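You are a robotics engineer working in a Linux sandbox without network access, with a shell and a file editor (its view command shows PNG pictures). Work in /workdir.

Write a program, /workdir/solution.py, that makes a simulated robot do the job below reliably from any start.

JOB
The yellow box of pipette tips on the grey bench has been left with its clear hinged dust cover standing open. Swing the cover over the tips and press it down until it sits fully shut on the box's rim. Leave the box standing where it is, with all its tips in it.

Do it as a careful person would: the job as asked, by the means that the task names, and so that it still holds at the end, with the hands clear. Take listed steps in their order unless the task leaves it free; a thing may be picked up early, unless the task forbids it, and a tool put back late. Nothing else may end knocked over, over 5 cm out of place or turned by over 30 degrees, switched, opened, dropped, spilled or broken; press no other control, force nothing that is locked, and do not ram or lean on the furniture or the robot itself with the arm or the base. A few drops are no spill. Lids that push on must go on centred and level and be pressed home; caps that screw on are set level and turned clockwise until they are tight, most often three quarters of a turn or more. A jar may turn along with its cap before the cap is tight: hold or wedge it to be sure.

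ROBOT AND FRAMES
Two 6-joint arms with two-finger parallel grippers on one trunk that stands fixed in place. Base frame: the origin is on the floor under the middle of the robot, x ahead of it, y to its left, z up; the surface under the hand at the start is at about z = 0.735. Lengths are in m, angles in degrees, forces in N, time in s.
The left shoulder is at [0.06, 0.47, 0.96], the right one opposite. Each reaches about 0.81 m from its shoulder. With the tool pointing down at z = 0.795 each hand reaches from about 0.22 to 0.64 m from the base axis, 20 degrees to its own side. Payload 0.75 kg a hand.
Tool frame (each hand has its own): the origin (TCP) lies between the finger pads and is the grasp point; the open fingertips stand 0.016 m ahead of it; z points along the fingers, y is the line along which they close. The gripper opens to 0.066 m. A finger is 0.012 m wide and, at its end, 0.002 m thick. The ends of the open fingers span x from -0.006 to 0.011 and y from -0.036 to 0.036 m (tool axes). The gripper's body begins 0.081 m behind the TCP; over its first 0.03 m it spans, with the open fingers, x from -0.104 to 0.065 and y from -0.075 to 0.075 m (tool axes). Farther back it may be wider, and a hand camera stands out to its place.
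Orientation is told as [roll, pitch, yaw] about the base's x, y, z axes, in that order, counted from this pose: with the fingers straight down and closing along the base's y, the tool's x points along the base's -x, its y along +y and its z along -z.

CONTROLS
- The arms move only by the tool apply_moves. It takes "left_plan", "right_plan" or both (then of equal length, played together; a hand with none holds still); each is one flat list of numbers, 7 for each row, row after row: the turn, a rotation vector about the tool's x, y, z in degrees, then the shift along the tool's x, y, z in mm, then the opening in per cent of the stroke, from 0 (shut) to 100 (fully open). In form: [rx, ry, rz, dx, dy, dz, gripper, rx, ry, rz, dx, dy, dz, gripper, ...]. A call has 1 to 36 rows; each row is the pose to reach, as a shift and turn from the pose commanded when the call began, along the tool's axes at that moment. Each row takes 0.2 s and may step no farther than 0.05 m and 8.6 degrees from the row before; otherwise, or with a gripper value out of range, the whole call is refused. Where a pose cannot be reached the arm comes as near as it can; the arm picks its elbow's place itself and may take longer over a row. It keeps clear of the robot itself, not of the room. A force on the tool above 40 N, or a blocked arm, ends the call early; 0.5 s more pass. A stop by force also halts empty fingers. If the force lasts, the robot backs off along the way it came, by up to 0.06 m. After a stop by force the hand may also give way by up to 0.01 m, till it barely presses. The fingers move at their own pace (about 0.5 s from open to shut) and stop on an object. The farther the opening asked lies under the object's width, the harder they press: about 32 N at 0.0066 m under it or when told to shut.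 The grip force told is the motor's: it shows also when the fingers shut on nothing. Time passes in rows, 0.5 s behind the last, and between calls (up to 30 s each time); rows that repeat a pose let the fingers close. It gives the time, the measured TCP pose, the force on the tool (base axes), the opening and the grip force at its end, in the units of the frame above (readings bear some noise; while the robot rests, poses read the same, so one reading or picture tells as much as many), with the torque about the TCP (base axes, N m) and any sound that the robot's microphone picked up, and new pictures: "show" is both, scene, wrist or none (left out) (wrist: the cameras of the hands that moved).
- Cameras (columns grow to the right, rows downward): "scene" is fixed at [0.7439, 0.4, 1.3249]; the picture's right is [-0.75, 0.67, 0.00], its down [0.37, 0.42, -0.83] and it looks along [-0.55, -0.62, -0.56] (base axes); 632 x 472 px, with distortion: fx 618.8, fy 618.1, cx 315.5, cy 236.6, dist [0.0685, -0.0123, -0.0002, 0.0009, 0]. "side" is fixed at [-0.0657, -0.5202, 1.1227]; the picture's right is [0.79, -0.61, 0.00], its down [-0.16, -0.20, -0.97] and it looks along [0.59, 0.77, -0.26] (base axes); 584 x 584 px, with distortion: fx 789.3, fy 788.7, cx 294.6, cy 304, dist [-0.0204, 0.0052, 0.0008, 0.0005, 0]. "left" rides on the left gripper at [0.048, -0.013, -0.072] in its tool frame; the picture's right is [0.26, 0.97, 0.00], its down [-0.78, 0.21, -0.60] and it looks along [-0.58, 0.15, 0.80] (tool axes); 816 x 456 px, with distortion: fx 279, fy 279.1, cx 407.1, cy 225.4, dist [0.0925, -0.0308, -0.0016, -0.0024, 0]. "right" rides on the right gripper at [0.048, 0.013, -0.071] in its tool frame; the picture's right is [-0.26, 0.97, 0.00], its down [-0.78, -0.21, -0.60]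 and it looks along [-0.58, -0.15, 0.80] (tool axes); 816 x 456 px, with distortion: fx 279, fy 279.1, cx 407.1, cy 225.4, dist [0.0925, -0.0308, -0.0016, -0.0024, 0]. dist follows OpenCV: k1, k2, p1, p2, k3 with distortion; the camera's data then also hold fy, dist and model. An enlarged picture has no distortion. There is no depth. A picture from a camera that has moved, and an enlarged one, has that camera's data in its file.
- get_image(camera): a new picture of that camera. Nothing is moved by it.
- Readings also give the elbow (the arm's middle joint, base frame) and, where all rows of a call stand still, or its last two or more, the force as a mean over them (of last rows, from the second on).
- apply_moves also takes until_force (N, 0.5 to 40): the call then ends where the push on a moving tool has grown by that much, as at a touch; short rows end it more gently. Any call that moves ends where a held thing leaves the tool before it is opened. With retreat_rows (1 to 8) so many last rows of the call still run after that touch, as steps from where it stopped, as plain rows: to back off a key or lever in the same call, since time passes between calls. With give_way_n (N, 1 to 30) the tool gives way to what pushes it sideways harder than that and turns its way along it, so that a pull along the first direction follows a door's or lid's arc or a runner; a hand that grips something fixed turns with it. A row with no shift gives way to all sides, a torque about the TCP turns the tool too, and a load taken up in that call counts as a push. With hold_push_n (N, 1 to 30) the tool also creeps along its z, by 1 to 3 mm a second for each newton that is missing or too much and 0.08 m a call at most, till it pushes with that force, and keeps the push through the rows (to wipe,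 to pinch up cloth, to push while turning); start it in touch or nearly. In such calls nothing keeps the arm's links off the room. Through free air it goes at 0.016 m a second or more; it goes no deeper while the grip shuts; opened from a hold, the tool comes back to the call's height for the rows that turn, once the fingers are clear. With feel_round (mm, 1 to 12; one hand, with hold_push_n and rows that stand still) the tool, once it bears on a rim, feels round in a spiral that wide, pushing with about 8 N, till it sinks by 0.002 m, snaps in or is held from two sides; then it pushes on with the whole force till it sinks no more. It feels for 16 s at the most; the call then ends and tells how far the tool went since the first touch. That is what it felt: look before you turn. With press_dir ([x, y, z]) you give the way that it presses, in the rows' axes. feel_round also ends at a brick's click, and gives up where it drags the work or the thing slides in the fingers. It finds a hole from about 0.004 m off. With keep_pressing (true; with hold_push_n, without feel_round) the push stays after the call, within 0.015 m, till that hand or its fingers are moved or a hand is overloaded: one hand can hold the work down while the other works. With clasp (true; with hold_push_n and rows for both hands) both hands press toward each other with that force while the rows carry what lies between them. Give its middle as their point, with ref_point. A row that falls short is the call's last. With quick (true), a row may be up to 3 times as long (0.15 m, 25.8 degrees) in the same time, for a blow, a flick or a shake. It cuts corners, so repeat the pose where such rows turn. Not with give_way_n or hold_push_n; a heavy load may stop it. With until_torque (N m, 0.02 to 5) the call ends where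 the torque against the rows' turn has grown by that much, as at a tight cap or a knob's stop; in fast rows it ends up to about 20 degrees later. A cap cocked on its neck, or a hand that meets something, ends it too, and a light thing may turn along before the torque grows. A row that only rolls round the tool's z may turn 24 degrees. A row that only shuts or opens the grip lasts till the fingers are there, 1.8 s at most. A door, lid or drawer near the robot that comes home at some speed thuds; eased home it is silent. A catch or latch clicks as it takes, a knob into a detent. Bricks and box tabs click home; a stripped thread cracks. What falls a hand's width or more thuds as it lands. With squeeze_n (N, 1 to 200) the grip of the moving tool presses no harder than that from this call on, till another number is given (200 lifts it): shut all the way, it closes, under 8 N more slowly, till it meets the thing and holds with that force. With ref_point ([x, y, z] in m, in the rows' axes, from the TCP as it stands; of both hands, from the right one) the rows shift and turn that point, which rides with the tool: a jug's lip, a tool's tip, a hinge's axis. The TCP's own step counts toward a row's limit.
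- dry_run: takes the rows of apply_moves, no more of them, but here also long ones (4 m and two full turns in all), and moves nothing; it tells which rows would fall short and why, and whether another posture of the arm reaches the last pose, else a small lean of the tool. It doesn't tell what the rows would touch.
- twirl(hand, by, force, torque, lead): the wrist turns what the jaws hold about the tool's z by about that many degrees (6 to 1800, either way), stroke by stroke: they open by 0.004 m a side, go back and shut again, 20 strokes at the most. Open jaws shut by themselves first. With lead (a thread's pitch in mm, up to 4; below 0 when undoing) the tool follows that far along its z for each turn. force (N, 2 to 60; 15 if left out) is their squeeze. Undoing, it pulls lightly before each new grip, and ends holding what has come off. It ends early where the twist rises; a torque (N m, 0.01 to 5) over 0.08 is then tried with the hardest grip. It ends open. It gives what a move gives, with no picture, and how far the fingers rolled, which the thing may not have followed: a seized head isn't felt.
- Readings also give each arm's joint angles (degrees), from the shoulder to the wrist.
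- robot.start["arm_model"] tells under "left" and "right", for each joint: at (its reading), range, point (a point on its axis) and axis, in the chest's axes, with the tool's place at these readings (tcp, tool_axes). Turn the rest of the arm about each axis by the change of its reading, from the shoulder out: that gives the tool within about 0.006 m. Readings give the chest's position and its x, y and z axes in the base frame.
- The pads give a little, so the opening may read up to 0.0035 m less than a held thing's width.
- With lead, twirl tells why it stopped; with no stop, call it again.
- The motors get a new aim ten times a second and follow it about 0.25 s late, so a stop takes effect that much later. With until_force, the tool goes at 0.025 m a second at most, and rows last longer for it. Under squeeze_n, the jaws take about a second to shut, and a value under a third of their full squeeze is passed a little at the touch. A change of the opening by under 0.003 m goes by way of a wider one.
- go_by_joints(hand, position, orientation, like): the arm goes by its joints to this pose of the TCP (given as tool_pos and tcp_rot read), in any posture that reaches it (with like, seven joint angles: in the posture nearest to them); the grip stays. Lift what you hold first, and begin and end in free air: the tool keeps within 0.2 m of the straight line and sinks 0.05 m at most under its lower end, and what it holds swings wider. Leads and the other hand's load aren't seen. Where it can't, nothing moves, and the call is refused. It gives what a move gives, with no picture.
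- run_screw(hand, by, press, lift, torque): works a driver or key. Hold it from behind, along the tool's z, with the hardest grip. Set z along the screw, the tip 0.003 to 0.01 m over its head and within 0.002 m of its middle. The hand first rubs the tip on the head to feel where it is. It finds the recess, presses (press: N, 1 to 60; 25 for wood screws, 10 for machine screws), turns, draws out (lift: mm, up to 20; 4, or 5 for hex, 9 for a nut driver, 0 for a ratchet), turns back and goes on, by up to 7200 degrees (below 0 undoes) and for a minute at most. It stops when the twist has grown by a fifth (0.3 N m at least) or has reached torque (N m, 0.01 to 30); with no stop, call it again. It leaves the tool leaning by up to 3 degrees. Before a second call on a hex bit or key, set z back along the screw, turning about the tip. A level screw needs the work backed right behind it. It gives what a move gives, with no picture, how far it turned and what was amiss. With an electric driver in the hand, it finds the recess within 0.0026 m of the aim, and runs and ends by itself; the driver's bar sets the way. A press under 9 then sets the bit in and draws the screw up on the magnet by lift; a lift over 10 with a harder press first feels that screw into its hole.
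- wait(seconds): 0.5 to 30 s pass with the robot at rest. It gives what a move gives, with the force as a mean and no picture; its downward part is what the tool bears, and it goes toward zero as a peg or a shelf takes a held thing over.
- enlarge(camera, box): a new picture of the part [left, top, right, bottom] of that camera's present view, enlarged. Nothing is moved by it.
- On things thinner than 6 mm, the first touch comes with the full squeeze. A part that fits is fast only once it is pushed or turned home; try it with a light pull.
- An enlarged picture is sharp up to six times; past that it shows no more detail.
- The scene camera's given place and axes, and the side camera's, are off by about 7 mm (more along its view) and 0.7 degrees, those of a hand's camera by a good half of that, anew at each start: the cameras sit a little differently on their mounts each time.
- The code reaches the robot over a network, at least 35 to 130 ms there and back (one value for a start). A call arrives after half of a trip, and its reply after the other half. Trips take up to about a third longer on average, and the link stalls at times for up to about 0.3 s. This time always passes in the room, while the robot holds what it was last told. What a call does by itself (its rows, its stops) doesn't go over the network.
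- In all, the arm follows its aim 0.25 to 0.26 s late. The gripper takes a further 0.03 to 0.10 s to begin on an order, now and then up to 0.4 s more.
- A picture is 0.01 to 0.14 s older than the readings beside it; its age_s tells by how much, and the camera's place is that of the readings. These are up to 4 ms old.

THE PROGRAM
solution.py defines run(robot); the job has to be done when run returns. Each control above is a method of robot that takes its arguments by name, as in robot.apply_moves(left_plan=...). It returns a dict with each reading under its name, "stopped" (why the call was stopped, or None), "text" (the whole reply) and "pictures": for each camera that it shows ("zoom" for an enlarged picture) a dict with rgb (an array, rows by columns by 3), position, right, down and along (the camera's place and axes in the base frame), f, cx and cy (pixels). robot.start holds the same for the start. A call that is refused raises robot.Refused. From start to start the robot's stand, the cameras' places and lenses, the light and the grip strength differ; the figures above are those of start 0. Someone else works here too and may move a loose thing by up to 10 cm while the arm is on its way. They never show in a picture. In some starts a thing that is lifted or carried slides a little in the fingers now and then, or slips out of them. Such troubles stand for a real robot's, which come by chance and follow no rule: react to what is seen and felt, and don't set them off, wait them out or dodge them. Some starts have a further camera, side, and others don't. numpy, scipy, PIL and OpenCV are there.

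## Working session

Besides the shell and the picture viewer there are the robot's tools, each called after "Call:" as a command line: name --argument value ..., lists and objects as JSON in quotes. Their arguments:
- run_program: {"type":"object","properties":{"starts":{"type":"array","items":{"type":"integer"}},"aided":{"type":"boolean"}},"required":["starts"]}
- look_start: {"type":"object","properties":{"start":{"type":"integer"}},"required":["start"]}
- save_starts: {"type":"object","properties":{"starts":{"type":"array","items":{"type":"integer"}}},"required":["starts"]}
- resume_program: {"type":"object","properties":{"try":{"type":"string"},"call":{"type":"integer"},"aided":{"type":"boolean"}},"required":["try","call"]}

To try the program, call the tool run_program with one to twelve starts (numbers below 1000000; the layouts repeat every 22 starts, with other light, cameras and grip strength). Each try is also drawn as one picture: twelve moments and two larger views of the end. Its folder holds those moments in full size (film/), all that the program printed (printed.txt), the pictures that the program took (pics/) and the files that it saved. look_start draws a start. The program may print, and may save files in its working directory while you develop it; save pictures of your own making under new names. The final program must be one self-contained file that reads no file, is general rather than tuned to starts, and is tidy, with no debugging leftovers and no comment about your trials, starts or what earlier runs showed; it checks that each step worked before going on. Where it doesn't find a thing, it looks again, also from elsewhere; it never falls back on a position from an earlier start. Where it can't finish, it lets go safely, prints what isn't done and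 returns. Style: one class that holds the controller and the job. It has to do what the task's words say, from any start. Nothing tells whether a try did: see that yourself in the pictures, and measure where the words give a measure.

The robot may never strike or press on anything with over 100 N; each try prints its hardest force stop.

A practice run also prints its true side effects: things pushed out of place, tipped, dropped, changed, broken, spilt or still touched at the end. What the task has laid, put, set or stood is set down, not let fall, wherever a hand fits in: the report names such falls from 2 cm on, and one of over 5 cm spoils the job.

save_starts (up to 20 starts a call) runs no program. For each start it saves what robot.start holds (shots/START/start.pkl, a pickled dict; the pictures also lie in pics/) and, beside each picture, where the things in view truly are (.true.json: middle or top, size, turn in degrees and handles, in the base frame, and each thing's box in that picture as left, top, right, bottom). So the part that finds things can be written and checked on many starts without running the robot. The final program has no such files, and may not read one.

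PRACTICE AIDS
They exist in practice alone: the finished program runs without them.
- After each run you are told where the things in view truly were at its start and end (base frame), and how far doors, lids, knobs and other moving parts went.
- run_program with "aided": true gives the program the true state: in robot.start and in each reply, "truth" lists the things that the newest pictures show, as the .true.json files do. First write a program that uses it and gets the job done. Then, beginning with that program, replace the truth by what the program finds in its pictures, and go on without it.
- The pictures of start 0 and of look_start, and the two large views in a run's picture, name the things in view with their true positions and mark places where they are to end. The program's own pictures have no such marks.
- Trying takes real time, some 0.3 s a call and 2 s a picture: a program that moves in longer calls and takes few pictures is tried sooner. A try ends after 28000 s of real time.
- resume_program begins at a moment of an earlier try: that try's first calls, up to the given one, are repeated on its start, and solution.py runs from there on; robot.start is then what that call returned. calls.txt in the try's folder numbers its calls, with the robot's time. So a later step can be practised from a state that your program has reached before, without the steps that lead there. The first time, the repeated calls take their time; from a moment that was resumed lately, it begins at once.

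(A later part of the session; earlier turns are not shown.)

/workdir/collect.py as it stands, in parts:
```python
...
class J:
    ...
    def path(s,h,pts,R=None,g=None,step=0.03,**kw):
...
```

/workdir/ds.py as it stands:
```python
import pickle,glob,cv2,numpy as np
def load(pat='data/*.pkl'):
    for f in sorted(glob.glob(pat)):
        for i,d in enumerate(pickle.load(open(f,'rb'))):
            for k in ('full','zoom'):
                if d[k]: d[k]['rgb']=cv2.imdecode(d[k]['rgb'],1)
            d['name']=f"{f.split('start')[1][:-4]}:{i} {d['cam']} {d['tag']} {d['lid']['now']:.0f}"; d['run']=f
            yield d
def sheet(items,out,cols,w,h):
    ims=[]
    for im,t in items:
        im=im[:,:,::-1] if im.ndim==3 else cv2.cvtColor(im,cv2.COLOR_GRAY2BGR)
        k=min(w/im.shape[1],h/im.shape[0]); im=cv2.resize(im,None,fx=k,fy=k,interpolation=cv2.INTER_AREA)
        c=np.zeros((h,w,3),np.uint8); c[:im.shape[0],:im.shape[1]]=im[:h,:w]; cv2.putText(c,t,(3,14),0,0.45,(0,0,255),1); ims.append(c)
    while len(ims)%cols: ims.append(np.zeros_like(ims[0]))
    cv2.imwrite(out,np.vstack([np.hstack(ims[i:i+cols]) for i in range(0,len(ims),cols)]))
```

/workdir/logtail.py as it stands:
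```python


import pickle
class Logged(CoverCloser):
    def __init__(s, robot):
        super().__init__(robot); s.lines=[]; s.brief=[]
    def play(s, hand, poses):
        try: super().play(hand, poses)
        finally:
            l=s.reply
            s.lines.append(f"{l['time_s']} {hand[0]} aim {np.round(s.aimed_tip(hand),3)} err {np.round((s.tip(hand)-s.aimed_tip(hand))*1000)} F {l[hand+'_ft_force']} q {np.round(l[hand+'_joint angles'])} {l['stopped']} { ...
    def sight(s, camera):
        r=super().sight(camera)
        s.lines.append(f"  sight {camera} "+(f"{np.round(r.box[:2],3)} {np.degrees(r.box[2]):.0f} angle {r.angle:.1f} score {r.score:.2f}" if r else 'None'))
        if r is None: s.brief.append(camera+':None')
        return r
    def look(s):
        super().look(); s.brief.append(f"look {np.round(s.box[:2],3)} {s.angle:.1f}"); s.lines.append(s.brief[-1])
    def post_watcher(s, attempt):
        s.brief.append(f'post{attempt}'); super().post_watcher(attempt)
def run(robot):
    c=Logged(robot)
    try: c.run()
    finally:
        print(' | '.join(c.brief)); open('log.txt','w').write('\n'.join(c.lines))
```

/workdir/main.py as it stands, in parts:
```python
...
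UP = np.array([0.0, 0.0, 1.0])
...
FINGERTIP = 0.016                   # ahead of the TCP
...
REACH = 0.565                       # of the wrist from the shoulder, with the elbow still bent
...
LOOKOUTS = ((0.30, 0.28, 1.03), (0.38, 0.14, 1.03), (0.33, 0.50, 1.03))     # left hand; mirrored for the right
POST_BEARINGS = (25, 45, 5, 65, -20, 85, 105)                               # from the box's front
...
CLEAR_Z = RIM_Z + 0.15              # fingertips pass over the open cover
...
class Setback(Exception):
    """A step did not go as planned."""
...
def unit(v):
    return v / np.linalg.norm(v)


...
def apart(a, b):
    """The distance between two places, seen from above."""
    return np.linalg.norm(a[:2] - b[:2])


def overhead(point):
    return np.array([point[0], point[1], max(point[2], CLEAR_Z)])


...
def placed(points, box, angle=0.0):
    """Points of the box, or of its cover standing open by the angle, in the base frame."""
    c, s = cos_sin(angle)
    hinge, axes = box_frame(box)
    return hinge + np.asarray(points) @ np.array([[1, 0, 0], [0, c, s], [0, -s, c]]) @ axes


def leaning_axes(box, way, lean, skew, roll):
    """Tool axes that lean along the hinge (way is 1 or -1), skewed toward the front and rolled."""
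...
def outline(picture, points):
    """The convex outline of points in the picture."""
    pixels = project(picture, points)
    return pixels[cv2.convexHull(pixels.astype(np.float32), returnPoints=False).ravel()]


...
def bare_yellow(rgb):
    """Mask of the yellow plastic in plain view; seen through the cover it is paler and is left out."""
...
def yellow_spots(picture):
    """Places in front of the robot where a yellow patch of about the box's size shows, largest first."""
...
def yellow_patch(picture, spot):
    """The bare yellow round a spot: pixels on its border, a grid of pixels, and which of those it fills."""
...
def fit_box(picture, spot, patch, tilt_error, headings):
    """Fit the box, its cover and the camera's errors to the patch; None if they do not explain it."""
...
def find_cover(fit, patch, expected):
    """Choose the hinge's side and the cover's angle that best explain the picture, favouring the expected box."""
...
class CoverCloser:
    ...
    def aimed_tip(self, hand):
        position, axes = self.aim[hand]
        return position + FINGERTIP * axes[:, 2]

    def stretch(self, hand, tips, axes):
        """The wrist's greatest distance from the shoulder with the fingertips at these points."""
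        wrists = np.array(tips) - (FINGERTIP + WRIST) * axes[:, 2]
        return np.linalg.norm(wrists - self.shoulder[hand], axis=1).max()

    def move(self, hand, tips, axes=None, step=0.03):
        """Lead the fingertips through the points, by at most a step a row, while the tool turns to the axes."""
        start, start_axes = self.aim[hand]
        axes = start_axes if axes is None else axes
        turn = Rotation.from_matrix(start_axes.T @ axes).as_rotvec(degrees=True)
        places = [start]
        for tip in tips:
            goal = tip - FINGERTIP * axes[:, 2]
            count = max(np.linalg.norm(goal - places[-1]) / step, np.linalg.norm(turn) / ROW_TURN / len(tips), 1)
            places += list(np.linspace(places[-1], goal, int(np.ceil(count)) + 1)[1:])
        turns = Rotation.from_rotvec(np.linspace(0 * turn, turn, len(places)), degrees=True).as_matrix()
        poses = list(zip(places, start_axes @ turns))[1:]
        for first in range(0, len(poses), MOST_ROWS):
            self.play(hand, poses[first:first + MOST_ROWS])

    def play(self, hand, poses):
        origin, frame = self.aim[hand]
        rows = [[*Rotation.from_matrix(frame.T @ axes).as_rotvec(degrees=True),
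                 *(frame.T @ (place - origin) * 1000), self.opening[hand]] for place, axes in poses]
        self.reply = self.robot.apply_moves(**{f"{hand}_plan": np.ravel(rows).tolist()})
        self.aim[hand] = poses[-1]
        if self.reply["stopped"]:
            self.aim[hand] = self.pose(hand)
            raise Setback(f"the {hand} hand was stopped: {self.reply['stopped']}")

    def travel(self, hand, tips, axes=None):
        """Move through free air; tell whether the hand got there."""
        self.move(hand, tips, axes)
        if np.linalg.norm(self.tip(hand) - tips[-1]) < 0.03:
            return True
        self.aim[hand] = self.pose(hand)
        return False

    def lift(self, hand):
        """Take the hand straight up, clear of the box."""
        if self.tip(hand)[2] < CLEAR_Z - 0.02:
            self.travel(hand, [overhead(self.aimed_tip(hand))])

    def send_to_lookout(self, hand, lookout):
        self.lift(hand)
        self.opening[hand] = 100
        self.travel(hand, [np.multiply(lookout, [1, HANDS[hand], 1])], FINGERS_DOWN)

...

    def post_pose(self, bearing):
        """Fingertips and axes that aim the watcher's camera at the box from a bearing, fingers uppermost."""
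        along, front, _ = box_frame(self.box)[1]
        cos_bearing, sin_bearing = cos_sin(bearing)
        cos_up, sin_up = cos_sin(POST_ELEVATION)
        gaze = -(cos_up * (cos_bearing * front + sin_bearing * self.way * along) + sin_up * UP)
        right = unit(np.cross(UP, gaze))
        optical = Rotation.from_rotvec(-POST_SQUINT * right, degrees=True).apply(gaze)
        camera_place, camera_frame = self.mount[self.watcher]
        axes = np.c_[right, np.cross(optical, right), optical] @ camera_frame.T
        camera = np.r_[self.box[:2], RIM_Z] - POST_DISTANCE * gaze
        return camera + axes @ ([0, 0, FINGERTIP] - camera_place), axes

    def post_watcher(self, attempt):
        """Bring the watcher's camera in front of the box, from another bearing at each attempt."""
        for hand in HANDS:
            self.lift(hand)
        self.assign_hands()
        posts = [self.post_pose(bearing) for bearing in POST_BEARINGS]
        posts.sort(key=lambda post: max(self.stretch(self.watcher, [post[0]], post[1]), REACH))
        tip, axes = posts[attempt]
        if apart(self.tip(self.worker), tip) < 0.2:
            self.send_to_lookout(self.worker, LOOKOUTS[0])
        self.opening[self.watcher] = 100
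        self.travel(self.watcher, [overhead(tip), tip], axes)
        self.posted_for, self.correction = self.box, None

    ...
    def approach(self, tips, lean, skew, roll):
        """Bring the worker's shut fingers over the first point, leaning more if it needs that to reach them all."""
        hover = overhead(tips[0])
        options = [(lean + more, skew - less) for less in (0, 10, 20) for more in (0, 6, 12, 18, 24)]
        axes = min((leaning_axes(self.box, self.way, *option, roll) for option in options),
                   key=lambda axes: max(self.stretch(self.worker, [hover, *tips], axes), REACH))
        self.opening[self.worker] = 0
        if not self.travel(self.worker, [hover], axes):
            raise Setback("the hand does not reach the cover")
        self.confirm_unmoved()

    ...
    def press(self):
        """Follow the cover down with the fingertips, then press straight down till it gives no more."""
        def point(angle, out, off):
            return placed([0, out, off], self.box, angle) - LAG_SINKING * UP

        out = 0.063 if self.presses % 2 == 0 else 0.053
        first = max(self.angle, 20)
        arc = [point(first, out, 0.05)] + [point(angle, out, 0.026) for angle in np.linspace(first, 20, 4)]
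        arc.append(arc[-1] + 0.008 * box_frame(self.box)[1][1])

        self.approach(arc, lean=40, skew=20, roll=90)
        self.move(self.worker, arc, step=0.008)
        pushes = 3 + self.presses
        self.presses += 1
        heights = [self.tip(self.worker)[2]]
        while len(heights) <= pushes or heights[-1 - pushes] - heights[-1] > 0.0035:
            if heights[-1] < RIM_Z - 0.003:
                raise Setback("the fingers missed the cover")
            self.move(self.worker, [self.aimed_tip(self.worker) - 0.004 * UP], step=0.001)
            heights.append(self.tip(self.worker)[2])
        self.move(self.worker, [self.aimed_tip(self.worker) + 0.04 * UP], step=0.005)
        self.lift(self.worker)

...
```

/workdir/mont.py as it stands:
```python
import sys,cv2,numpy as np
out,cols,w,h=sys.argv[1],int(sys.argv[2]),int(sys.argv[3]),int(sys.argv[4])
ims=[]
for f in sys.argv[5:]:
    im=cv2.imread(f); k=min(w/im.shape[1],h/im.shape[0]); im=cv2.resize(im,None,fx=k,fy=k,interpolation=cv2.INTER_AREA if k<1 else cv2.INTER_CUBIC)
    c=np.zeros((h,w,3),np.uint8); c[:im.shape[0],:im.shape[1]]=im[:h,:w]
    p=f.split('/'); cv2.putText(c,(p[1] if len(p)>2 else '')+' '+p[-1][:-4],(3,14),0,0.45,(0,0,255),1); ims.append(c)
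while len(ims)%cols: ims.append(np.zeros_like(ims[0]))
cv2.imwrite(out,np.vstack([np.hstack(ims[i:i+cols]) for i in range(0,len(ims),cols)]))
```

Call:
run_program --starts '[100,101,102,103,104,105]'

```text
start 100: the program ran to its end; ended at 56 s after 40 calls; force stops 0; side effects: none; picture: runs/010_start100/film.png
truly, at the start (base frame, m): yellow tip box lid middle [0.472, 0.038, 0.819], turned to 110.5 degrees (shut 0.0, open 125.0); medium pipette tip middle [0.389, 0.05, 0.767], turned -135.0 degrees; medium pipette tip middle [0.395, 0.044, 0.767], turned -135.0 degrees; medium pipette tip middle [0.383, 0.057, 0.767], turned -135.0 degrees; medium pipette tip middle [0.402, 0.038, 0.767], turned -135.0 degrees; medium pipette tip middle [0.376, 0.063, 0.767], turned -135.0 degrees; medium pipette tip middle [0.408, 0.031, 0.767], turned -135.0 degrees; medium pipette tip middle [0.37, 0.069, 0.767], turned -135.0 degrees; medium pipette tip middle [0.363, 0.076, 0.767], turned -135.0 degrees; pipette tip box middle [0.421, 0.088, 0.758], turned -135.0 degrees
truly, at the end (base frame, m): yellow tip box lid middle [0.417, 0.085, 0.795], turned to -0.0 degrees (shut 0.0, open 125.0); medium pipette tip middle [0.373, 0.06, 0.767], turned -135.0 degrees; medium pipette tip middle [0.379, 0.054, 0.767], turned -135.0 degrees; medium pipette tip middle [0.366, 0.066, 0.767], turned -135.0 degrees; medium pipette tip middle [0.385, 0.047, 0.767], turned -135.0 degrees; medium pipette tip middle [0.36, 0.073, 0.767], turned -135.0 degrees; medium pipette tip middle [0.392, 0.041, 0.767], turned -135.0 degrees; medium pipette tip middle [0.398, 0.034, 0.767], turned -135.0 degrees; medium pipette tip middle [0.405, 0.028,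 0.767], turned -135.0 degrees; pipette tip box middle [0.417, 0.085, 0.758], turned -135.0 degrees; plate lid middle [0.647, 0.138, 0.752], turned -139.0 degrees; cracked plate middle [0.647, 0.138, 0.745], turned -139.0 degrees; plate lid middle [0.764, 0.269, 0.752], turned -130.0 degrees; six-well plate middle [0.764, 0.269, 0.745], turned -130.0 degrees
truly, parts that move: yellow tip box lid turns from 0 (shut) to 125 (open) degrees: 110.5 at the start, -0 to 110.5 on the way, -0 at the end
The cover is pressed shut.
post0 | look [0.413 0.082] 106.5 | look [0.414 0.079] 34.5 | look [0.408 0.08 ] -1.0

start 101: the program ran to its end; ended at 62 s after 42 calls; force stops 0; side effects: none; picture: runs/010_start101/film.png
truly, at the start (base frame, m): yellow tip box lid middle [0.507, 0.002, 0.819], turned to 110.5 degrees (shut 0.0, open 125.0); medium pipette tip middle [0.437, 0.002, 0.767], turned -135.0 degrees; medium pipette tip middle [0.431, 0.008, 0.767], turned -135.0 degrees; medium pipette tip middle [0.443, -0.004, 0.767], turned -135.0 degrees; medium pipette tip middle [0.424, 0.015, 0.767], turned -135.0 degrees; medium pipette tip middle [0.418, 0.021, 0.767], turned -135.0 degrees; medium pipette tip middle [0.412, 0.028, 0.767], turned -135.0 degrees; medium pipette tip middle [0.405, 0.034, 0.767], turned -135.0 degrees; medium pipette tip middle [0.399, 0.04, 0.767], turned -135.0 degrees; pipette tip box middle [0.456, 0.053, 0.758], turned -135.0 degrees; plate lid middle [0.682, 0.103, 0.752], turned -139.0 degrees; cracked plate middle [0.682, 0.103, 0.745], turned -139.0 degrees
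truly, at the end (base frame, m): yellow tip box lid middle [0.452, 0.051, 0.795], turned to -0.0 degrees (shut 0.0, open 125.0); medium pipette tip middle [0.414, 0.018, 0.767], turned -134.0 degrees; medium pipette tip middle [0.421, 0.012, 0.767], turned -134.0 degrees; medium pipette tip middle [0.408, 0.025, 0.767], turned -134.0 degrees; medium pipette tip middle [0.427, 0.006, 0.767], turned -134.0 degrees; medium pipette tip middle [0.402, 0.031, 0.767], turned -134.0 degrees; medium pipette tip middle [0.434, 0.0, 0.767], turned -134.0 degrees; medium pipette tip middle [0.395, 0.037, 0.767], turned -134.0 degrees; medium pipette tip middle [0.44, -0.007, 0.767], turned -134.0 degrees; pipette tip box middle [0.452, 0.05, 0.758], turned -134.0 degrees; plate lid middle [0.682, 0.103, 0.752], turned -139.0 degrees; cracked plate middle [0.682, 0.103, 0.745], turned -139.0 degrees; plate lid middle [0.799, 0.233, 0.752], turned -130.0 degrees; six-well plate middle [0.799, 0.233, 0.745], turned -130.0 degrees
truly, parts that move: yellow tip box lid turns from 0 (shut) to 125 (open) degrees: 110.5 at the start, -0 to 110.5 on the way, -0 at the end
The cover is pressed shut.
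side:None | post0 | side:None | look [0.458 0.051] 109.5 | look [0.457 0.052] 45.0 | look [0.455 0.048] -0.3

start 102: the program ran to its end; ended at 53 s after 39 calls; force stops 0; side effects: none; picture: runs/010_start102/film.png
truly, at the start (base frame, m): yellow tip box lid middle [0.472, 0.038, 0.819], turned to 110.5 degrees (shut 0.0, open 125.0); medium pipette tip middle [0.402, 0.038, 0.767], turned -135.0 degrees; medium pipette tip middle [0.395, 0.044, 0.767], turned -135.0 degrees; medium pipette tip middle [0.408, 0.031, 0.767], turned -135.0 degrees; medium pipette tip middle [0.389, 0.05, 0.767], turned -135.0 degrees; medium pipette tip middle [0.383, 0.057, 0.767], turned -135.0 degrees; medium pipette tip middle [0.376, 0.063, 0.767], turned -135.0 degrees; medium pipette tip middle [0.37, 0.069, 0.767], turned -135.0 degrees; pipette tip box middle [0.421, 0.088, 0.758], turned -135.0 degrees; medium pipette tip middle [0.363, 0.076, 0.767], turned -135.0 degrees; plate lid middle [0.647, 0.138, 0.752], turned -139.0 degrees; cracked plate middle [0.647, 0.138, 0.745], turned -139.0 degrees; plate lid middle [0.764, 0.269, 0.752], turned -130.0 degrees; six-well plate middle [0.764, 0.269, 0.745], turned -130.0 degrees
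truly, at the end (base frame, m): yellow tip box lid middle [0.416, 0.086, 0.795], turned to -0.0 degrees (shut 0.0, open 125.0); medium pipette tip middle [0.379, 0.054, 0.767], turned -135.0 degrees; medium pipette tip middle [0.372, 0.061, 0.767], turned -135.0 degrees; medium pipette tip middle [0.385, 0.048, 0.767], turned -135.0 degrees; medium pipette tip middle [0.366, 0.067, 0.767], turned -135.0 degrees; medium pipette tip middle [0.391, 0.041, 0.767], turned -135.0 degrees; medium pipette tip middle [0.36, 0.073, 0.767], turned -135.0 degrees; medium pipette tip middle [0.398, 0.035, 0.767], turned -135.0 degrees; medium pipette tip middle [0.404, 0.029, 0.767], turned -135.0 degrees; pipette tip box middle [0.417, 0.086, 0.758], turned -135.0 degrees; plate lid middle [0.647, 0.138, 0.752], turned -139.0 degrees; cracked plate middle [0.647, 0.138, 0.745], turned -139.0 degrees; plate lid middle [0.764, 0.269, 0.752], turned -130.0 degrees; six-well plate middle [0.764, 0.269, 0.745], turned -130.0 degrees
truly, parts that move: yellow tip box lid turns from 0 (shut) to 125 (open) degrees: 110.5 at the start, -0 to 110.5 on the way, -0 at the end
The cover is pressed shut.
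post0 | look [0.416 0.089] 108.0 | look [0.416 0.089] 36.0 | look [0.412 0.085] -0.9

start 103: the program ran to its end; ended at 58 s after 40 calls; force stops 0; side effects: none; picture: runs/010_start103/film.png
truly, at the start (base frame, m): yellow tip box lid middle [0.507, 0.002, 0.819], turned to 110.5 degrees (shut 0.0, open 125.0); medium pipette tip middle [0.437, 0.002, 0.767], turned -135.0 degrees; medium pipette tip middle [0.443, -0.004, 0.767], turned -135.0 degrees; medium pipette tip middle [0.431, 0.009, 0.767], turned -135.0 degrees; medium pipette tip middle [0.424, 0.015, 0.767], turned -135.0 degrees; medium pipette tip middle [0.418, 0.021, 0.767], turned -135.0 degrees; medium pipette tip middle [0.412, 0.028, 0.767], turned -135.0 degrees; medium pipette tip middle [0.405, 0.034, 0.767], turned -135.0 degrees; medium pipette tip middle [0.399, 0.04, 0.767], turned -135.0 degrees; pipette tip box middle [0.456, 0.053, 0.758], turned -135.0 degrees
truly, at the end (base frame, m): yellow tip box lid middle [0.452, 0.049, 0.795], turned to -0.0 degrees (shut 0.0, open 125.0); medium pipette tip middle [0.408, 0.023, 0.767], turned -135.0 degrees; medium pipette tip middle [0.402, 0.029, 0.767], turned -135.0 degrees; medium pipette tip middle [0.415, 0.017, 0.767], turned -135.0 degrees; medium pipette tip middle [0.396, 0.036, 0.767], turned -135.0 degrees; medium pipette tip middle [0.421, 0.01, 0.767], turned -135.0 degrees; medium pipette tip middle [0.428, 0.004, 0.767], turned -135.0 degrees; medium pipette tip middle [0.434, -0.002, 0.767], turned -135.0 degrees; medium pipette tip middle [0.44, -0.009, 0.767], turned -135.0 degrees; pipette tip box middle [0.453, 0.049, 0.758], turned -135.0 degrees; plate lid middle [0.682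, 0.103, 0.752], turned -139.0 degrees; cracked plate middle [0.682, 0.103, 0.745], turned -139.0 degrees; plate lid middle [0.799, 0.234, 0.752], turned -130.0 degrees; six-well plate middle [0.799, 0.234, 0.745], turned -130.0 degrees
truly, parts that move: yellow tip box lid turns from 0 (shut) to 125 (open) degrees: 110.5 at the start, -0 to 110.5 on the way, -0 at the end
The cover is pressed shut.
post0 | look [0.465 0.056] 111.0 | look [0.464 0.057] 30.0 | look [0.462 0.052] -0.2

start 104: the program ran to its end; ended at 59 s after 41 calls; force stops 0; side effects: none; picture: runs/010_start104/film.png
truly, at the start (base frame, m): yellow tip box lid middle [0.507, 0.002, 0.819], turned to 110.5 degrees (shut 0.0, open 125.0); medium pipette tip middle [0.443, -0.004, 0.767], turned -135.0 degrees; medium pipette tip middle [0.437, 0.002, 0.767], turned -135.0 degrees; medium pipette tip middle [0.431, 0.008, 0.767], turned -135.0 degrees; medium pipette tip middle [0.424, 0.015, 0.767], turned -135.0 degrees; medium pipette tip middle [0.418, 0.021, 0.767], turned -135.0 degrees; medium pipette tip middle [0.412, 0.028, 0.767], turned -135.0 degrees; medium pipette tip middle [0.405, 0.034, 0.767], turned -135.0 degrees; medium pipette tip middle [0.399, 0.04, 0.767], turned -135.0 degrees; pipette tip box middle [0.456, 0.053, 0.758], turned -135.0 degrees; plate lid middle [0.682, 0.103, 0.752], turned -139.0 degrees; cracked plate middle [0.682, 0.103, 0.745], turned -139.0 degrees
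truly, at the end (base frame, m): yellow tip box lid middle [0.451, 0.051, 0.795], turned to -0.0 degrees (shut 0.0, open 125.0); medium pipette tip middle [0.42, 0.012, 0.767], turned -135.0 degrees; medium pipette tip middle [0.414, 0.019, 0.767], turned -135.0 degrees; medium pipette tip middle [0.427, 0.006, 0.767], turned -135.0 degrees; medium pipette tip middle [0.408, 0.025, 0.767], turned -135.0 degrees; medium pipette tip middle [0.433, 0.0, 0.767], turned -135.0 degrees; medium pipette tip middle [0.401, 0.032, 0.767], turned -135.0 degrees; medium pipette tip middle [0.439, -0.007, 0.767], turned -135.0 degrees; medium pipette tip middle [0.395, 0.038, 0.767], turned -135.0 degrees; pipette tip box middle [0.452, 0.05, 0.758], turned -135.0 degrees; plate lid middle [0.682, 0.103, 0.752], turned -139.0 degrees; cracked plate middle [0.682, 0.103, 0.745], turned -139.0 degrees; plate lid middle [0.799, 0.233, 0.752], turned -130.0 degrees; six-well plate middle [0.799, 0.233, 0.745], turned -130.0 degrees
truly, parts that move: yellow tip box lid turns from 0 (shut) to 125 (open) degrees: 110.5 at the start, -0 to 110.5 on the way, -0 at the end
The cover is pressed shut.
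post0 | look [0.454 0.047] 117.0 | look [0.455 0.048] 49.5 | look [0.45  0.045] -0.8

start 105: the program ran to its end; ended at 53 s after 39 calls; force stops 0; side effects: none; picture: runs/010_start105/film.png
truly, at the start (base frame, m): yellow tip box lid middle [0.507, 0.002, 0.819], turned to 110.5 degrees (shut 0.0, open 125.0); medium pipette tip middle [0.443, -0.004, 0.767], turned -135.0 degrees; medium pipette tip middle [0.437, 0.002, 0.767], turned -135.0 degrees; medium pipette tip middle [0.431, 0.009, 0.767], turned -135.0 degrees; medium pipette tip middle [0.424, 0.015, 0.767], turned -135.0 degrees; medium pipette tip middle [0.418, 0.021, 0.767], turned -135.0 degrees; medium pipette tip middle [0.412, 0.028, 0.767], turned -135.0 degrees; medium pipette tip middle [0.405, 0.034, 0.767], turned -135.0 degrees; medium pipette tip middle [0.399, 0.04, 0.767], turned -135.0 degrees; pipette tip box middle [0.456, 0.053, 0.758], turned -135.0 degrees; plate lid middle [0.682, 0.103, 0.752], turned -139.0 degrees; cracked plate middle [0.682, 0.103, 0.745], turned -139.0 degrees
truly, at the end (base frame, m): yellow tip box lid middle [0.453, 0.052, 0.795], turned to -0.0 degrees (shut 0.0, open 125.0); medium pipette tip middle [0.415, 0.02, 0.767], turned -135.0 degrees; medium pipette tip middle [0.409, 0.026, 0.767], turned -135.0 degrees; medium pipette tip middle [0.422, 0.013, 0.767], turned -135.0 degrees; medium pipette tip middle [0.403, 0.032, 0.767], turned -135.0 degrees; medium pipette tip middle [0.428, 0.007, 0.767], turned -135.0 degrees; medium pipette tip middle [0.396, 0.039, 0.767], turned -135.0 degrees; medium pipette tip middle [0.434, 0.001, 0.767], turned -135.0 degrees; medium pipette tip middle [0.441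, -0.006, 0.767], turned -135.0 degrees; pipette tip box middle [0.453, 0.051, 0.758], turned -135.0 degrees; plate lid middle [0.682, 0.103, 0.752], turned -139.0 degrees; cracked plate middle [0.682, 0.103, 0.745], turned -139.0 degrees; plate lid middle [0.799, 0.234, 0.752], turned -130.0 degrees; six-well plate middle [0.799, 0.234, 0.745], turned -130.0 degrees
truly, parts that move: yellow tip box lid turns from 0 (shut) to 125 (open) degrees: 110.5 at the start, -0 to 110.5 on the way, -0 at the end
The cover is pressed shut.
side:None | post0 | side:None | look [0.445 0.036] 108.0 | look [0.444 0.038] 33.0 | look [0.443 0.035] -1.9
```

View /workdir/runs/010_start105/film.png

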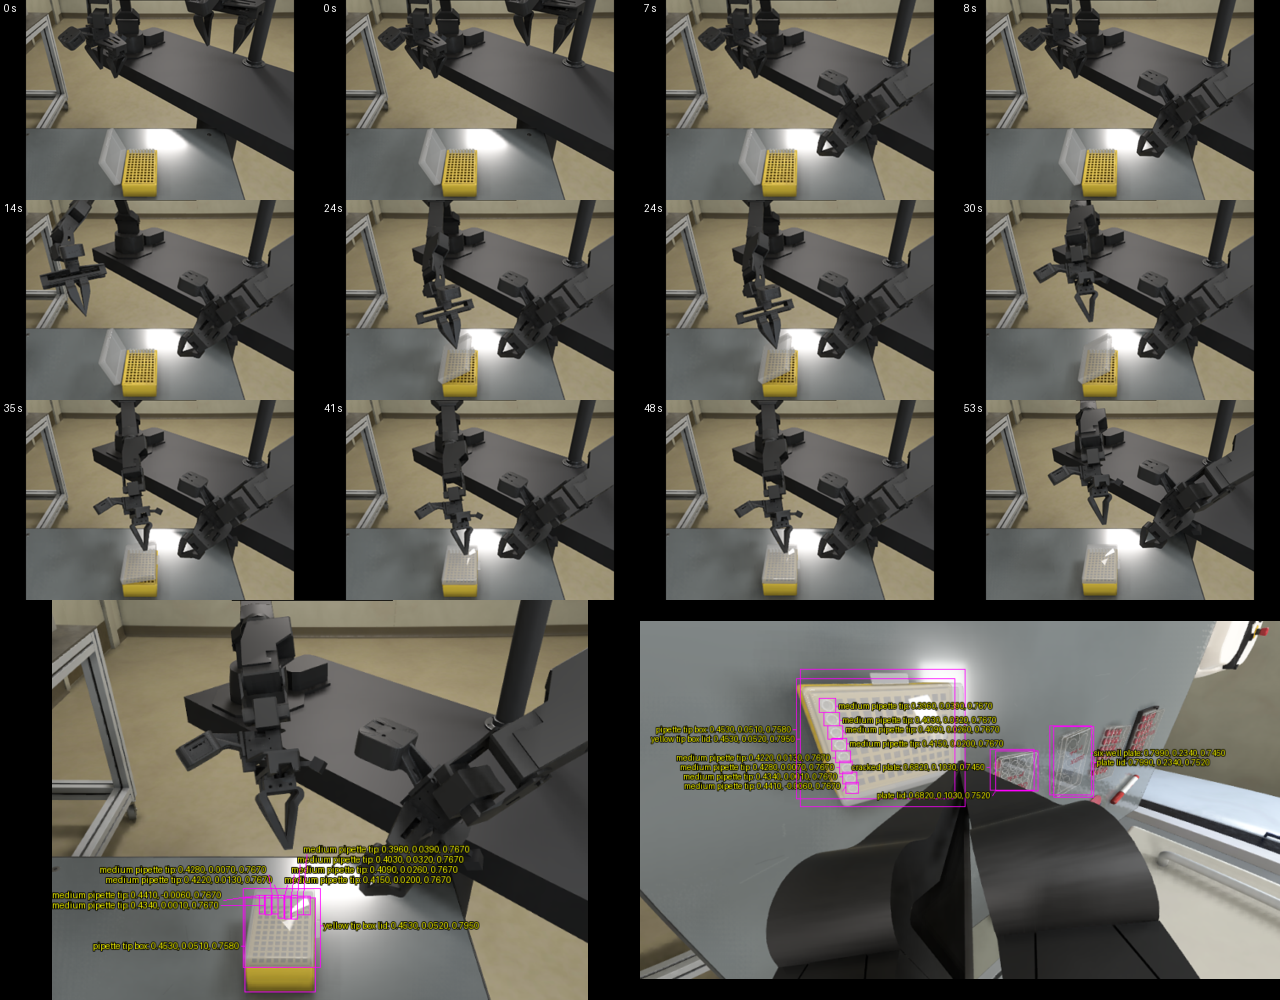

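```bash
cd /workdir; cat runs/010_start105/log.txt; echo; echo; cat runs/010_start104/log.txt
```

```text
  sight scene [0.45  0.037] 495 angle 111.0 score 3.40
  sight side None
7.2 l aim [0.405 0.161 0.888] err [ 1. -4.  7.] F [3.3, -1.5, 6.2] q [ 34.  11.   0. 112.  36.  34. -78.] None []
  sight left [0.442 0.036] 490 angle 108.0 score 3.72
  sight scene [0.45  0.037] 495 angle 111.0 score 3.65
  sight side None
look [0.445 0.036] 108.0
13.7 r aim [ 0.535 -0.054  0.931] err [-3. -1.  4.] F [-15.9, -8.5, -0.2] q [ 33.  33.   0.  76.  42.  40. -62.] None []
  sight left [0.442 0.036] 489 angle 106.5 score 3.72
16.5 r aim [ 0.535 -0.054  0.81 ] err [1. 3. 9.] F [3.8, 1.6, 4.3] q [ 33.  44.   0.  79.  60.  30. -84.] None []
  sight left [0.442 0.037] 489 angle 106.5 score 3.72
23.6 r aim [0.458 0.039 0.832] err [ 1. -2.  6.] F [-6.0, -7.7, 4.7] q [ 46.  42.   0.  80.  49.  22. -63.] None []
25.2 r aim [0.484 0.007 0.931] err [ -2.  -1. -23.] F [-0.8, 0.5, -7.3] q [ 42.  35.   0.  76.  37.  34. -52.] None []
  sight left [0.441 0.038] 489 angle 33.0 score 3.51
look [0.444 0.038] 33.0
29.7 r aim [0.456 0.024 0.931] err [ -0.  -4. -16.] F [0.2, -2.3, -6.8] q [49. 33.  0. 76. 12. 34. 72.] None []
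  sight left [0.442 0.038] 489 angle 33.0 score 3.52
34.9 r aim [0.435 0.05  0.819] err [ 1. -3.  3.] F [-9.0, -13.5, 2.8] q [52. 42.  0. 79. 13. 20. 73.] None []
36.5 r aim [0.435 0.05  0.815] err [ 2. -2.  5.] F [-4.0, -3.9, 5.1] q [53. 42.  0. 79. 13. 19. 73.] None []
38.0 r aim [0.435 0.05  0.811] err [ 2. -2.  5.] F [-5.8, -8.2, 4.8] q [53. 43.  0. 79. 13. 19. 73.] None []
39.6 r aim [0.435 0.05  0.807] err [ 2. -1.  6.] F [-2.7, -4.4, 5.1] q [53. 43.  0. 79. 13. 18. 72.] None []
41.2 r aim [0.435 0.05  0.803] err [ 1. -1.  5.] F [-5.5, -5.8, 5.1] q [53. 44.  0. 79. 14. 18. 72.] None []
42.8 r aim [0.435 0.05  0.799] err [ 2. -0.  8.] F [-7.5, -9.3, 6.8] q [53. 44.  0. 79. 14. 17. 72.] None ['heard: thud']
44.3 r aim [0.435 0.05  0.795] err [ 3.  1. 11.] F [-8.5, -11.6, 9.0] q [53. 44.  0. 79. 14. 17. 71.] None []
45.9 r aim [0.435 0.05  0.791] err [ 3.  2. 15.] F [-5.0, -5.5, 10.4] q [53. 44.  0. 79. 15. 16. 71.] None []
48.3 r aim [0.435 0.05  0.831] err [ -2.  -5. -21.] F [4.5, 5.4, -8.7] q [53. 43.  0. 79. 12. 21. 74.] None []
49.6 r aim [0.435 0.05  0.931] err [ -0.  -3. -23.] F [1.7, -0.2, -7.8] q [53. 35.  0. 73.  7. 35. 79.] None []
  sight left [0.44  0.035] 489 angle -1.9 score 3.37
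look [0.443 0.035] -1.9
52.1 l aim [0.405 0.161 0.931] err [ -3.   0. -13.] F [-2.6, 1.0, -9.5] q [ 33.   9.   0. 110.  30.  40. -72.] None []
52.9 r aim [0.435 0.05  0.931] err [ -0.  -2. -21.] F [1.3, 1.0, -7.1] q [53. 35.  0. 73.  7. 35. 79.] None []

  sight scene [0.466 0.049] 135 angle 117.0 score 3.49
  sight side [0.453 0.06 ] 495 angle 111.0 score 3.33
6.8 l aim [0.421 0.172 0.888] err [ 2. -2.  8.] F [-0.8, 0.0, 4.7] q [ 31.  12.   0. 111.  36.  35. -80.] None []
  sight left [0.452 0.041] 135 angle 117.0 score 3.57
  sight scene [0.462 0.05 ] 135 angle 117.0 score 3.71
  sight side [0.451 0.053] 134 angle 111.0 score 3.59
look [0.454 0.047] 117.0
13.8 r aim [ 0.557 -0.038  0.931] err [-2.  1.  2.] F [-20.4, -11.2, -1.3] q [ 32.  41.   0.  61.  41.  49. -63.] None []
  sight left [0.454 0.038] 135 angle 106.5 score 3.53
16.4 r aim [ 0.557 -0.038  0.797] err [2. 3. 9.] F [4.6, 2.0, 4.2] q [ 32.  52.   0.  66.  54.  38. -81.] None []
  sight left [0.454 0.04 ] 135 angle 112.5 score 3.47
23.7 r aim [0.467 0.051 0.832] err [3. 1. 8.] F [3.1, 2.4, 4.9] q [ 45.  46.   0.  72.  48.  29. -67.] None []
25.3 r aim [0.497 0.022 0.931] err [ -3.  -0. -26.] F [-1.7, 0.3, -7.2] q [ 41.  41.   0.  67.  38.  41. -56.] None []
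  sight left [0.452 0.041] 135 angle 49.5 score 3.66
look [0.455 0.048] 49.5
29.7 r aim [0.484 0.019 0.931] err [ -1.  -3. -23.] F [-0.2, -2.0, -8.1] q [44. 38.  0. 68. 21. 40. 57.] None []
  sight left [0.452 0.042] 135 angle 49.5 score 3.64
35.9 r aim [0.444 0.058 0.819] err [ 2. -0.  6.] F [-2.4, -4.1, 4.5] q [51. 45.  0. 73. 24. 24. 56.] None []
37.4 r aim [0.444 0.058 0.815] err [1. 0. 5.] F [-5.1, -6.7, 4.4] q [51. 45.  0. 73. 24. 24. 56.] None []
39.0 r aim [0.444 0.058 0.811] err [1. 0. 6.] F [-2.8, -5.3, 5.0] q [51. 46.  0. 73. 24. 24. 56.] None []
40.6 r aim [0.444 0.058 0.807] err [2. 1. 7.] F [-0.9, -2.3, 5.2] q [51. 46.  0. 73. 25. 23. 55.] None []
42.1 r aim [0.444 0.058 0.803] err [2. 1. 7.] F [-0.3, -1.0, 5.9] q [51. 46.  0. 73. 25. 23. 55.] None []
43.7 r aim [0.444 0.058 0.799] err [2. 1. 7.] F [-0.6, -1.6, 5.6] q [51. 47.  0. 73. 26. 22. 54.] None []
45.3 r aim [0.444 0.058 0.795] err [2. 1. 7.] F [-1.1, -2.0, 4.5] q [51. 47.  0. 73. 26. 22. 54.] None []
46.9 r aim [0.444 0.058 0.791] err [1. 1. 7.] F [-1.1, -2.6, 5.3] q [51. 48.  0. 73. 27. 22. 53.] None []
48.4 r aim [0.444 0.058 0.787] err [ 2.  2. 11.] F [-8.4, -9.2, 8.5] q [51. 48.  0. 73. 27. 21. 53.] None []
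50.0 r aim [0.444 0.058 0.783] err [ 3.  3. 15.] F [-6.7, -8.8, 9.9] q [51. 48.  0. 73. 28. 21. 52.] None []
51.6 r aim [0.444 0.058 0.779] err [ 4.  4. 19.] F [-8.6, -10.9, 12.2] q [51. 48.  0. 73. 29. 20. 52.] None []
53.9 r aim [0.444 0.058 0.819] err [ -2.  -2. -20.] F [6.9, 7.7, -7.4] q [51. 47.  0. 73. 24. 24. 57.] None []
55.3 r aim [0.444 0.058 0.931] err [ -3.  -2. -26.] F [-0.3, 0.1, -9.1] q [51. 38.  0. 68. 15. 38. 67.] None []
  sight left [0.447 0.038] 135 angle -0.8 score 3.48
look [0.45  0.045] -0.8
57.9 l aim [0.421 0.172 0.931] err [ -3.   2. -14.] F [-2.0, -0.1, -9.7] q [ 30.  10.   0. 109.  31.  41. -74.] None []
58.7 r aim [0.444 0.058 0.931] err [ -2.  -1. -22.] F [0.6, 1.3, -6.4] q [51. 38.  0. 67. 15. 38. 67.] None []
```

```bash
cd /workdir; python3 - <<'E'
s=open('main.py').read()
def rep(a,b):
    global s
    assert s.count(a)==1,a
    s=s.replace(a,b)
rep('''    def play(self, hand, poses):
        origin, frame = self.aim[hand]
        rows = [[*Rotation.from_matrix(frame.T @ axes).as_rotvec(degrees=True),
                 *(frame.T @ (place - origin) * 1000), self.opening[hand]] for place, axes in poses]
        self.reply = self.robot.apply_moves(**{f"{hand}_plan": np.ravel(rows).tolist()})
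''','''    def play(self, hand, poses):
        self.reply = self.robot.apply_moves(**self.plan(hand, poses))
''')
rep('''    def move(self, hand, tips, axes=None, step=0.03):
''','''    def plan(self, hand, poses):
        """Poses of the TCP as rows counted from the pose now commanded."""
        origin, frame = self.aim[hand]
        rows = [[*Rotation.from_matrix(frame.T @ axes).as_rotvec(degrees=True),
                 *(frame.T @ (place - origin) * 1000), self.opening[hand]] for place, axes in poses]
        return {f"{hand}_plan": np.ravel(rows).tolist()}

    def within_reach(self, hand, routes):
        """The routes (fingertip points, axes) that the arm can follow, in order; those that stretch it come last."""
        for tips, axes in sorted(routes, key=lambda route: max(self.stretch(hand, *route), REACH)):
            reply = self.robot.dry_run(**self.plan(hand, [(tip - FINGERTIP * axes[:, 2], axes) for tip in tips]))
            if f"{hand} hand would fall short" not in reply:
                yield tips, axes

    def move(self, hand, tips, axes=None, step=0.03):
''')
rep("tips[-1]) < 0.03:","tips[-1]) < 0.045:")
rep('''    def send_to_lookout(self''','''    def ease_off(self, hand):
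        """Raise the arm as a whole about its shoulder, so that the wrist does not drag the fingertips sideways."""
        arm = self.aimed_tip(hand) - self.shoulder[hand]
        turn = Rotation.from_rotvec(4 * unit(np.cross(arm, UP)), degrees=True).as_matrix()
        self.move(hand, [self.shoulder[hand] + turn @ arm], turn @ self.aim[hand][1], step=0.005)

    def send_to_lookout(self''')
rep('''    def post_pose(self, bearing):
        """Fingertips and axes that aim the watcher's camera at the box from a bearing, fingers uppermost."""''',
'''    def post_route(self, bearing):
        """The route that aims the watcher's camera at the box from a bearing, its fingers above the camera."""''')
rep('''        return camera + axes @ ([0, 0, FINGERTIP] - camera_place), axes
''','''        tip = camera + axes @ ([0, 0, FINGERTIP] - camera_place)
        return [overhead(tip), tip], axes
''')
rep('''        posts = [self.post_pose(bearing) for bearing in POST_BEARINGS]
        posts.sort(key=lambda post: max(self.stretch(self.watcher, [post[0]], post[1]), REACH))
        tip, axes = posts[attempt]
        if apart(self.tip(self.worker), tip) < 0.2:
            self.send_to_lookout(self.worker, LOOKOUTS[0])
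        self.opening[self.watcher] = 100
        self.travel(self.watcher, [overhead(tip), tip], axes)
''','''        routes = [self.post_route(bearing) for bearing in POST_BEARINGS]
        preferred_tips, _ = routes[0]
        if apart(self.tip(self.worker), preferred_tips[-1]) < 0.2:
            self.send_to_lookout(self.worker, LOOKOUTS[0])
        routes = list(itertools.islice(self.within_reach(self.watcher, routes), attempt + 1))
        if not routes:
            raise Setback("no hand can bring its camera in front of the box")
        self.opening[self.watcher] = 100
        self.travel(self.watcher, *routes[-1])
''')
rep('''        options = [(lean + more, skew - less) for less in (0, 10, 20) for more in (0, 6, 12, 18, 24)]
        axes = min((leaning_axes(self.box, self.way, *option, roll) for option in options),
                   key=lambda axes: max(self.stretch(self.worker, [hover, *tips], axes), REACH))
        self.opening[self.worker] = 0
        if not self.travel(self.worker, [hover], axes):
''','''        routes = [([hover, *tips], leaning_axes(self.box, self.way, lean + more, skew - less, roll))
                  for less in (0, 10, 20) for more in (0, 6, 12, 18, 24)]
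        _, axes = next(self.within_reach(self.worker, routes), (None, None))
        self.opening[self.worker] = 0
        if axes is None or not self.travel(self.worker, [hover], axes):
''')
rep('''        self.move(self.worker, [self.aimed_tip(self.worker) + 0.04 * UP], step=0.005)
''','''        self.ease_off(self.worker)
''')
rep('''        if self.tip(hand)[2] < CLEAR_Z - 0.02:
''','''        if self.aimed_tip(hand)[2] < CLEAR_Z - 0.005:
''')
open('main.py','w').write(s)
E
cat main.py logtail.py > solution.py; ls runs/010_start101/pics runs/010_start105/pics | head -60
```

```text
runs/010_start101/pics:
000_left.json
000_left.png
000_right.json
000_right.png
000_scene.json
000_scene.png
000_side.json
000_side.png
001_scene.json
001_scene.png
002_zoom.json
002_zoom.png
003_side.json
003_side.png
004_zoom.json
004_zoom.png
005_zoom.json
005_zoom.png
008_left.json
008_left.png
009_zoom.json
009_zoom.png
010_scene.json
010_scene.png
011_zoom.json
011_zoom.png
012_side.json
012_side.png
013_zoom.json
013_zoom.png
014_zoom.json
014_zoom.png
017_left.json
017_left.png
018_zoom.json
018_zoom.png
020_left.json
020_left.png
021_zoom.json
021_zoom.png
025_left.json
025_left.png
026_zoom.json
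026_zoom.png
029_left.json
029_left.png
030_zoom.json
030_zoom.png
047_left.json
047_left.png
048_zoom.json
048_zoom.png

runs/010_start105/pics:
000_left.json
000_left.png
000_right.json
000_right.png
000_scene.json
```

```bash
cd /workdir; python3 mont.py m.png 3 500 420 runs/010_start101/pics/00{3_side,4_zoom,5_zoom}.png runs/010_start105/pics/00{3_side,4_zoom}.png runs/010_start105/pics/$(ls runs/010_start105/pics | grep zoom.png | tail -1)
```

```text
(no output)
```

View /workdir/m.png

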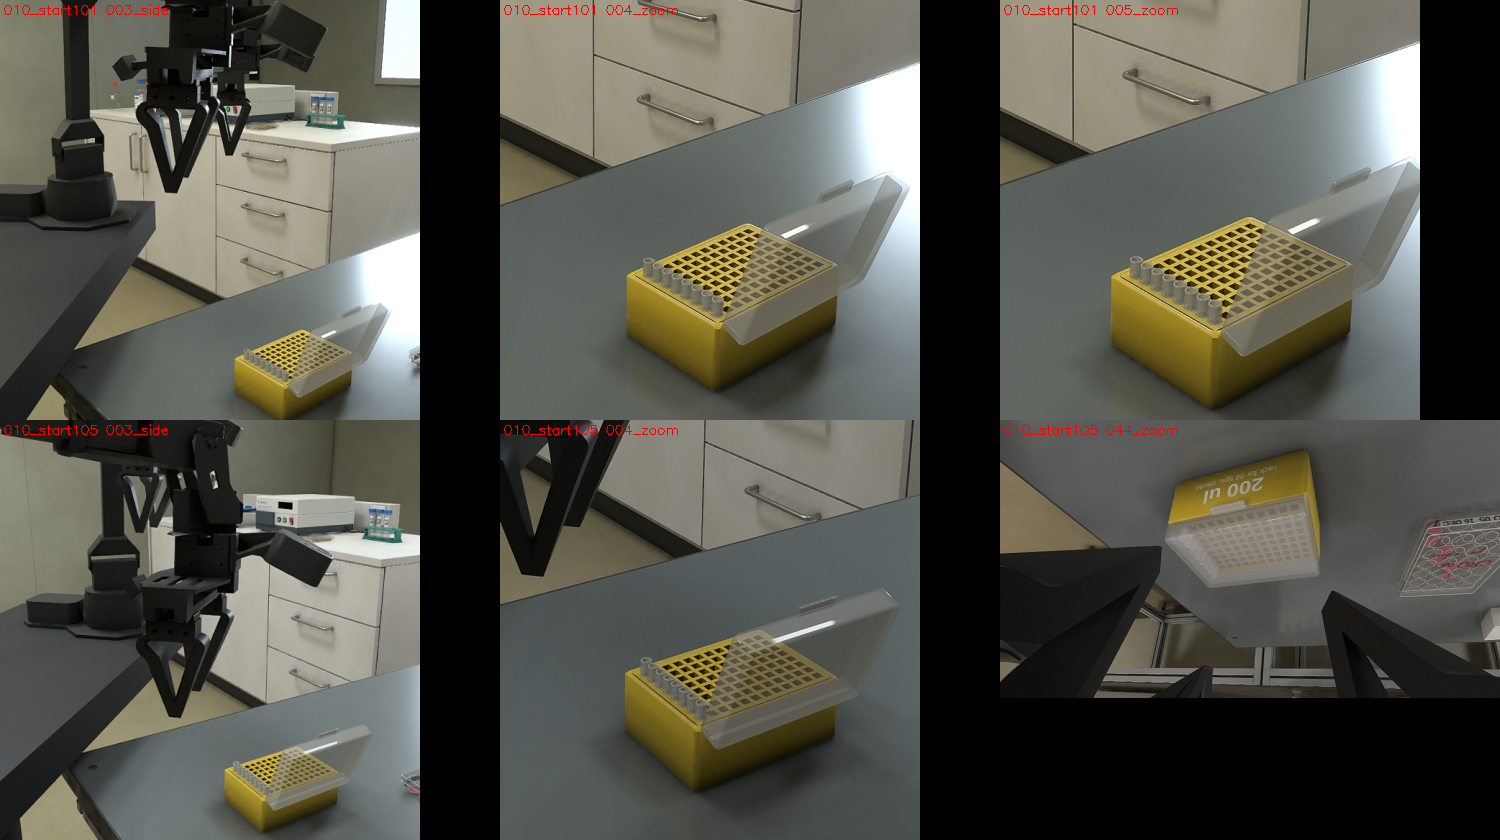

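```bash
cd /workdir; export OMP_NUM_THREADS=1 OPENBLAS_NUM_THREADS=1; cat > show.py <<'E'
import sys,json,numpy as np,cv2
import main as M
from ds import sheet
def pic(path):
    j=json.load(open(path[:-4]+'.json')); p={k:(np.array(v) if isinstance(v,list) else v) for k,v in j.items()}
    p['rgb']=cv2.imread(path)[:,:,::-1].copy(); return p
if __name__=='__main__':
    M.LEAST_OVERLAP=0; items=[]
    for full,zoom in zip(sys.argv[1::2],sys.argv[2::2]):
        F,Z=pic(full),pic(zoom); sp=M.yellow_spots(F)[0]; patch=M.yellow_patch(Z,sp)
        f=M.fit_box(Z,sp,patch,4. if ('left' in full or 'right' in full) else .7,np.radians(np.arange(0,360,15))); s=M.find_cover(f,patch,None)
        im=Z['rgb'].copy()
        cv2.drawContours(im,cv2.findContours(M.bare_yellow(im),cv2.RETR_EXTERNAL,cv2.CHAIN_APPROX_NONE)[0],-1,(255,0,0),1)
        for P,c in ((M.placed(M.BODY,s.box),(0,255,0)),(M.placed(M.COVER,s.box,s.angle),(0,0,255))):
            cv2.polylines(im,[np.round(M.outline(f.view,P)).astype(np.int32)],True,c,1,cv2.LINE_AA)
        t=f"{np.round(s.box[:2],3)} {np.degrees(s.box[2])%360:.0f} a{s.angle:.0f}/{f.angle:.1f} ov{f.overlap:.2f}"; print(zoom,t); items.append((im,t))
    sheet(items,'m.png',min(3,len(items)),600,600)
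E
python3 show.py runs/010_start101/pics/00{3_side,4_zoom}.png runs/010_start105/pics/00{3_side,4_zoom}.png
```

```text
runs/010_start101/pics/004_zoom.png [0.455 0.055] 135 a111/110.9 ov0.83
runs/010_start105/pics/004_zoom.png [0.447 0.062] 135 a111/111.0 ov0.84
```

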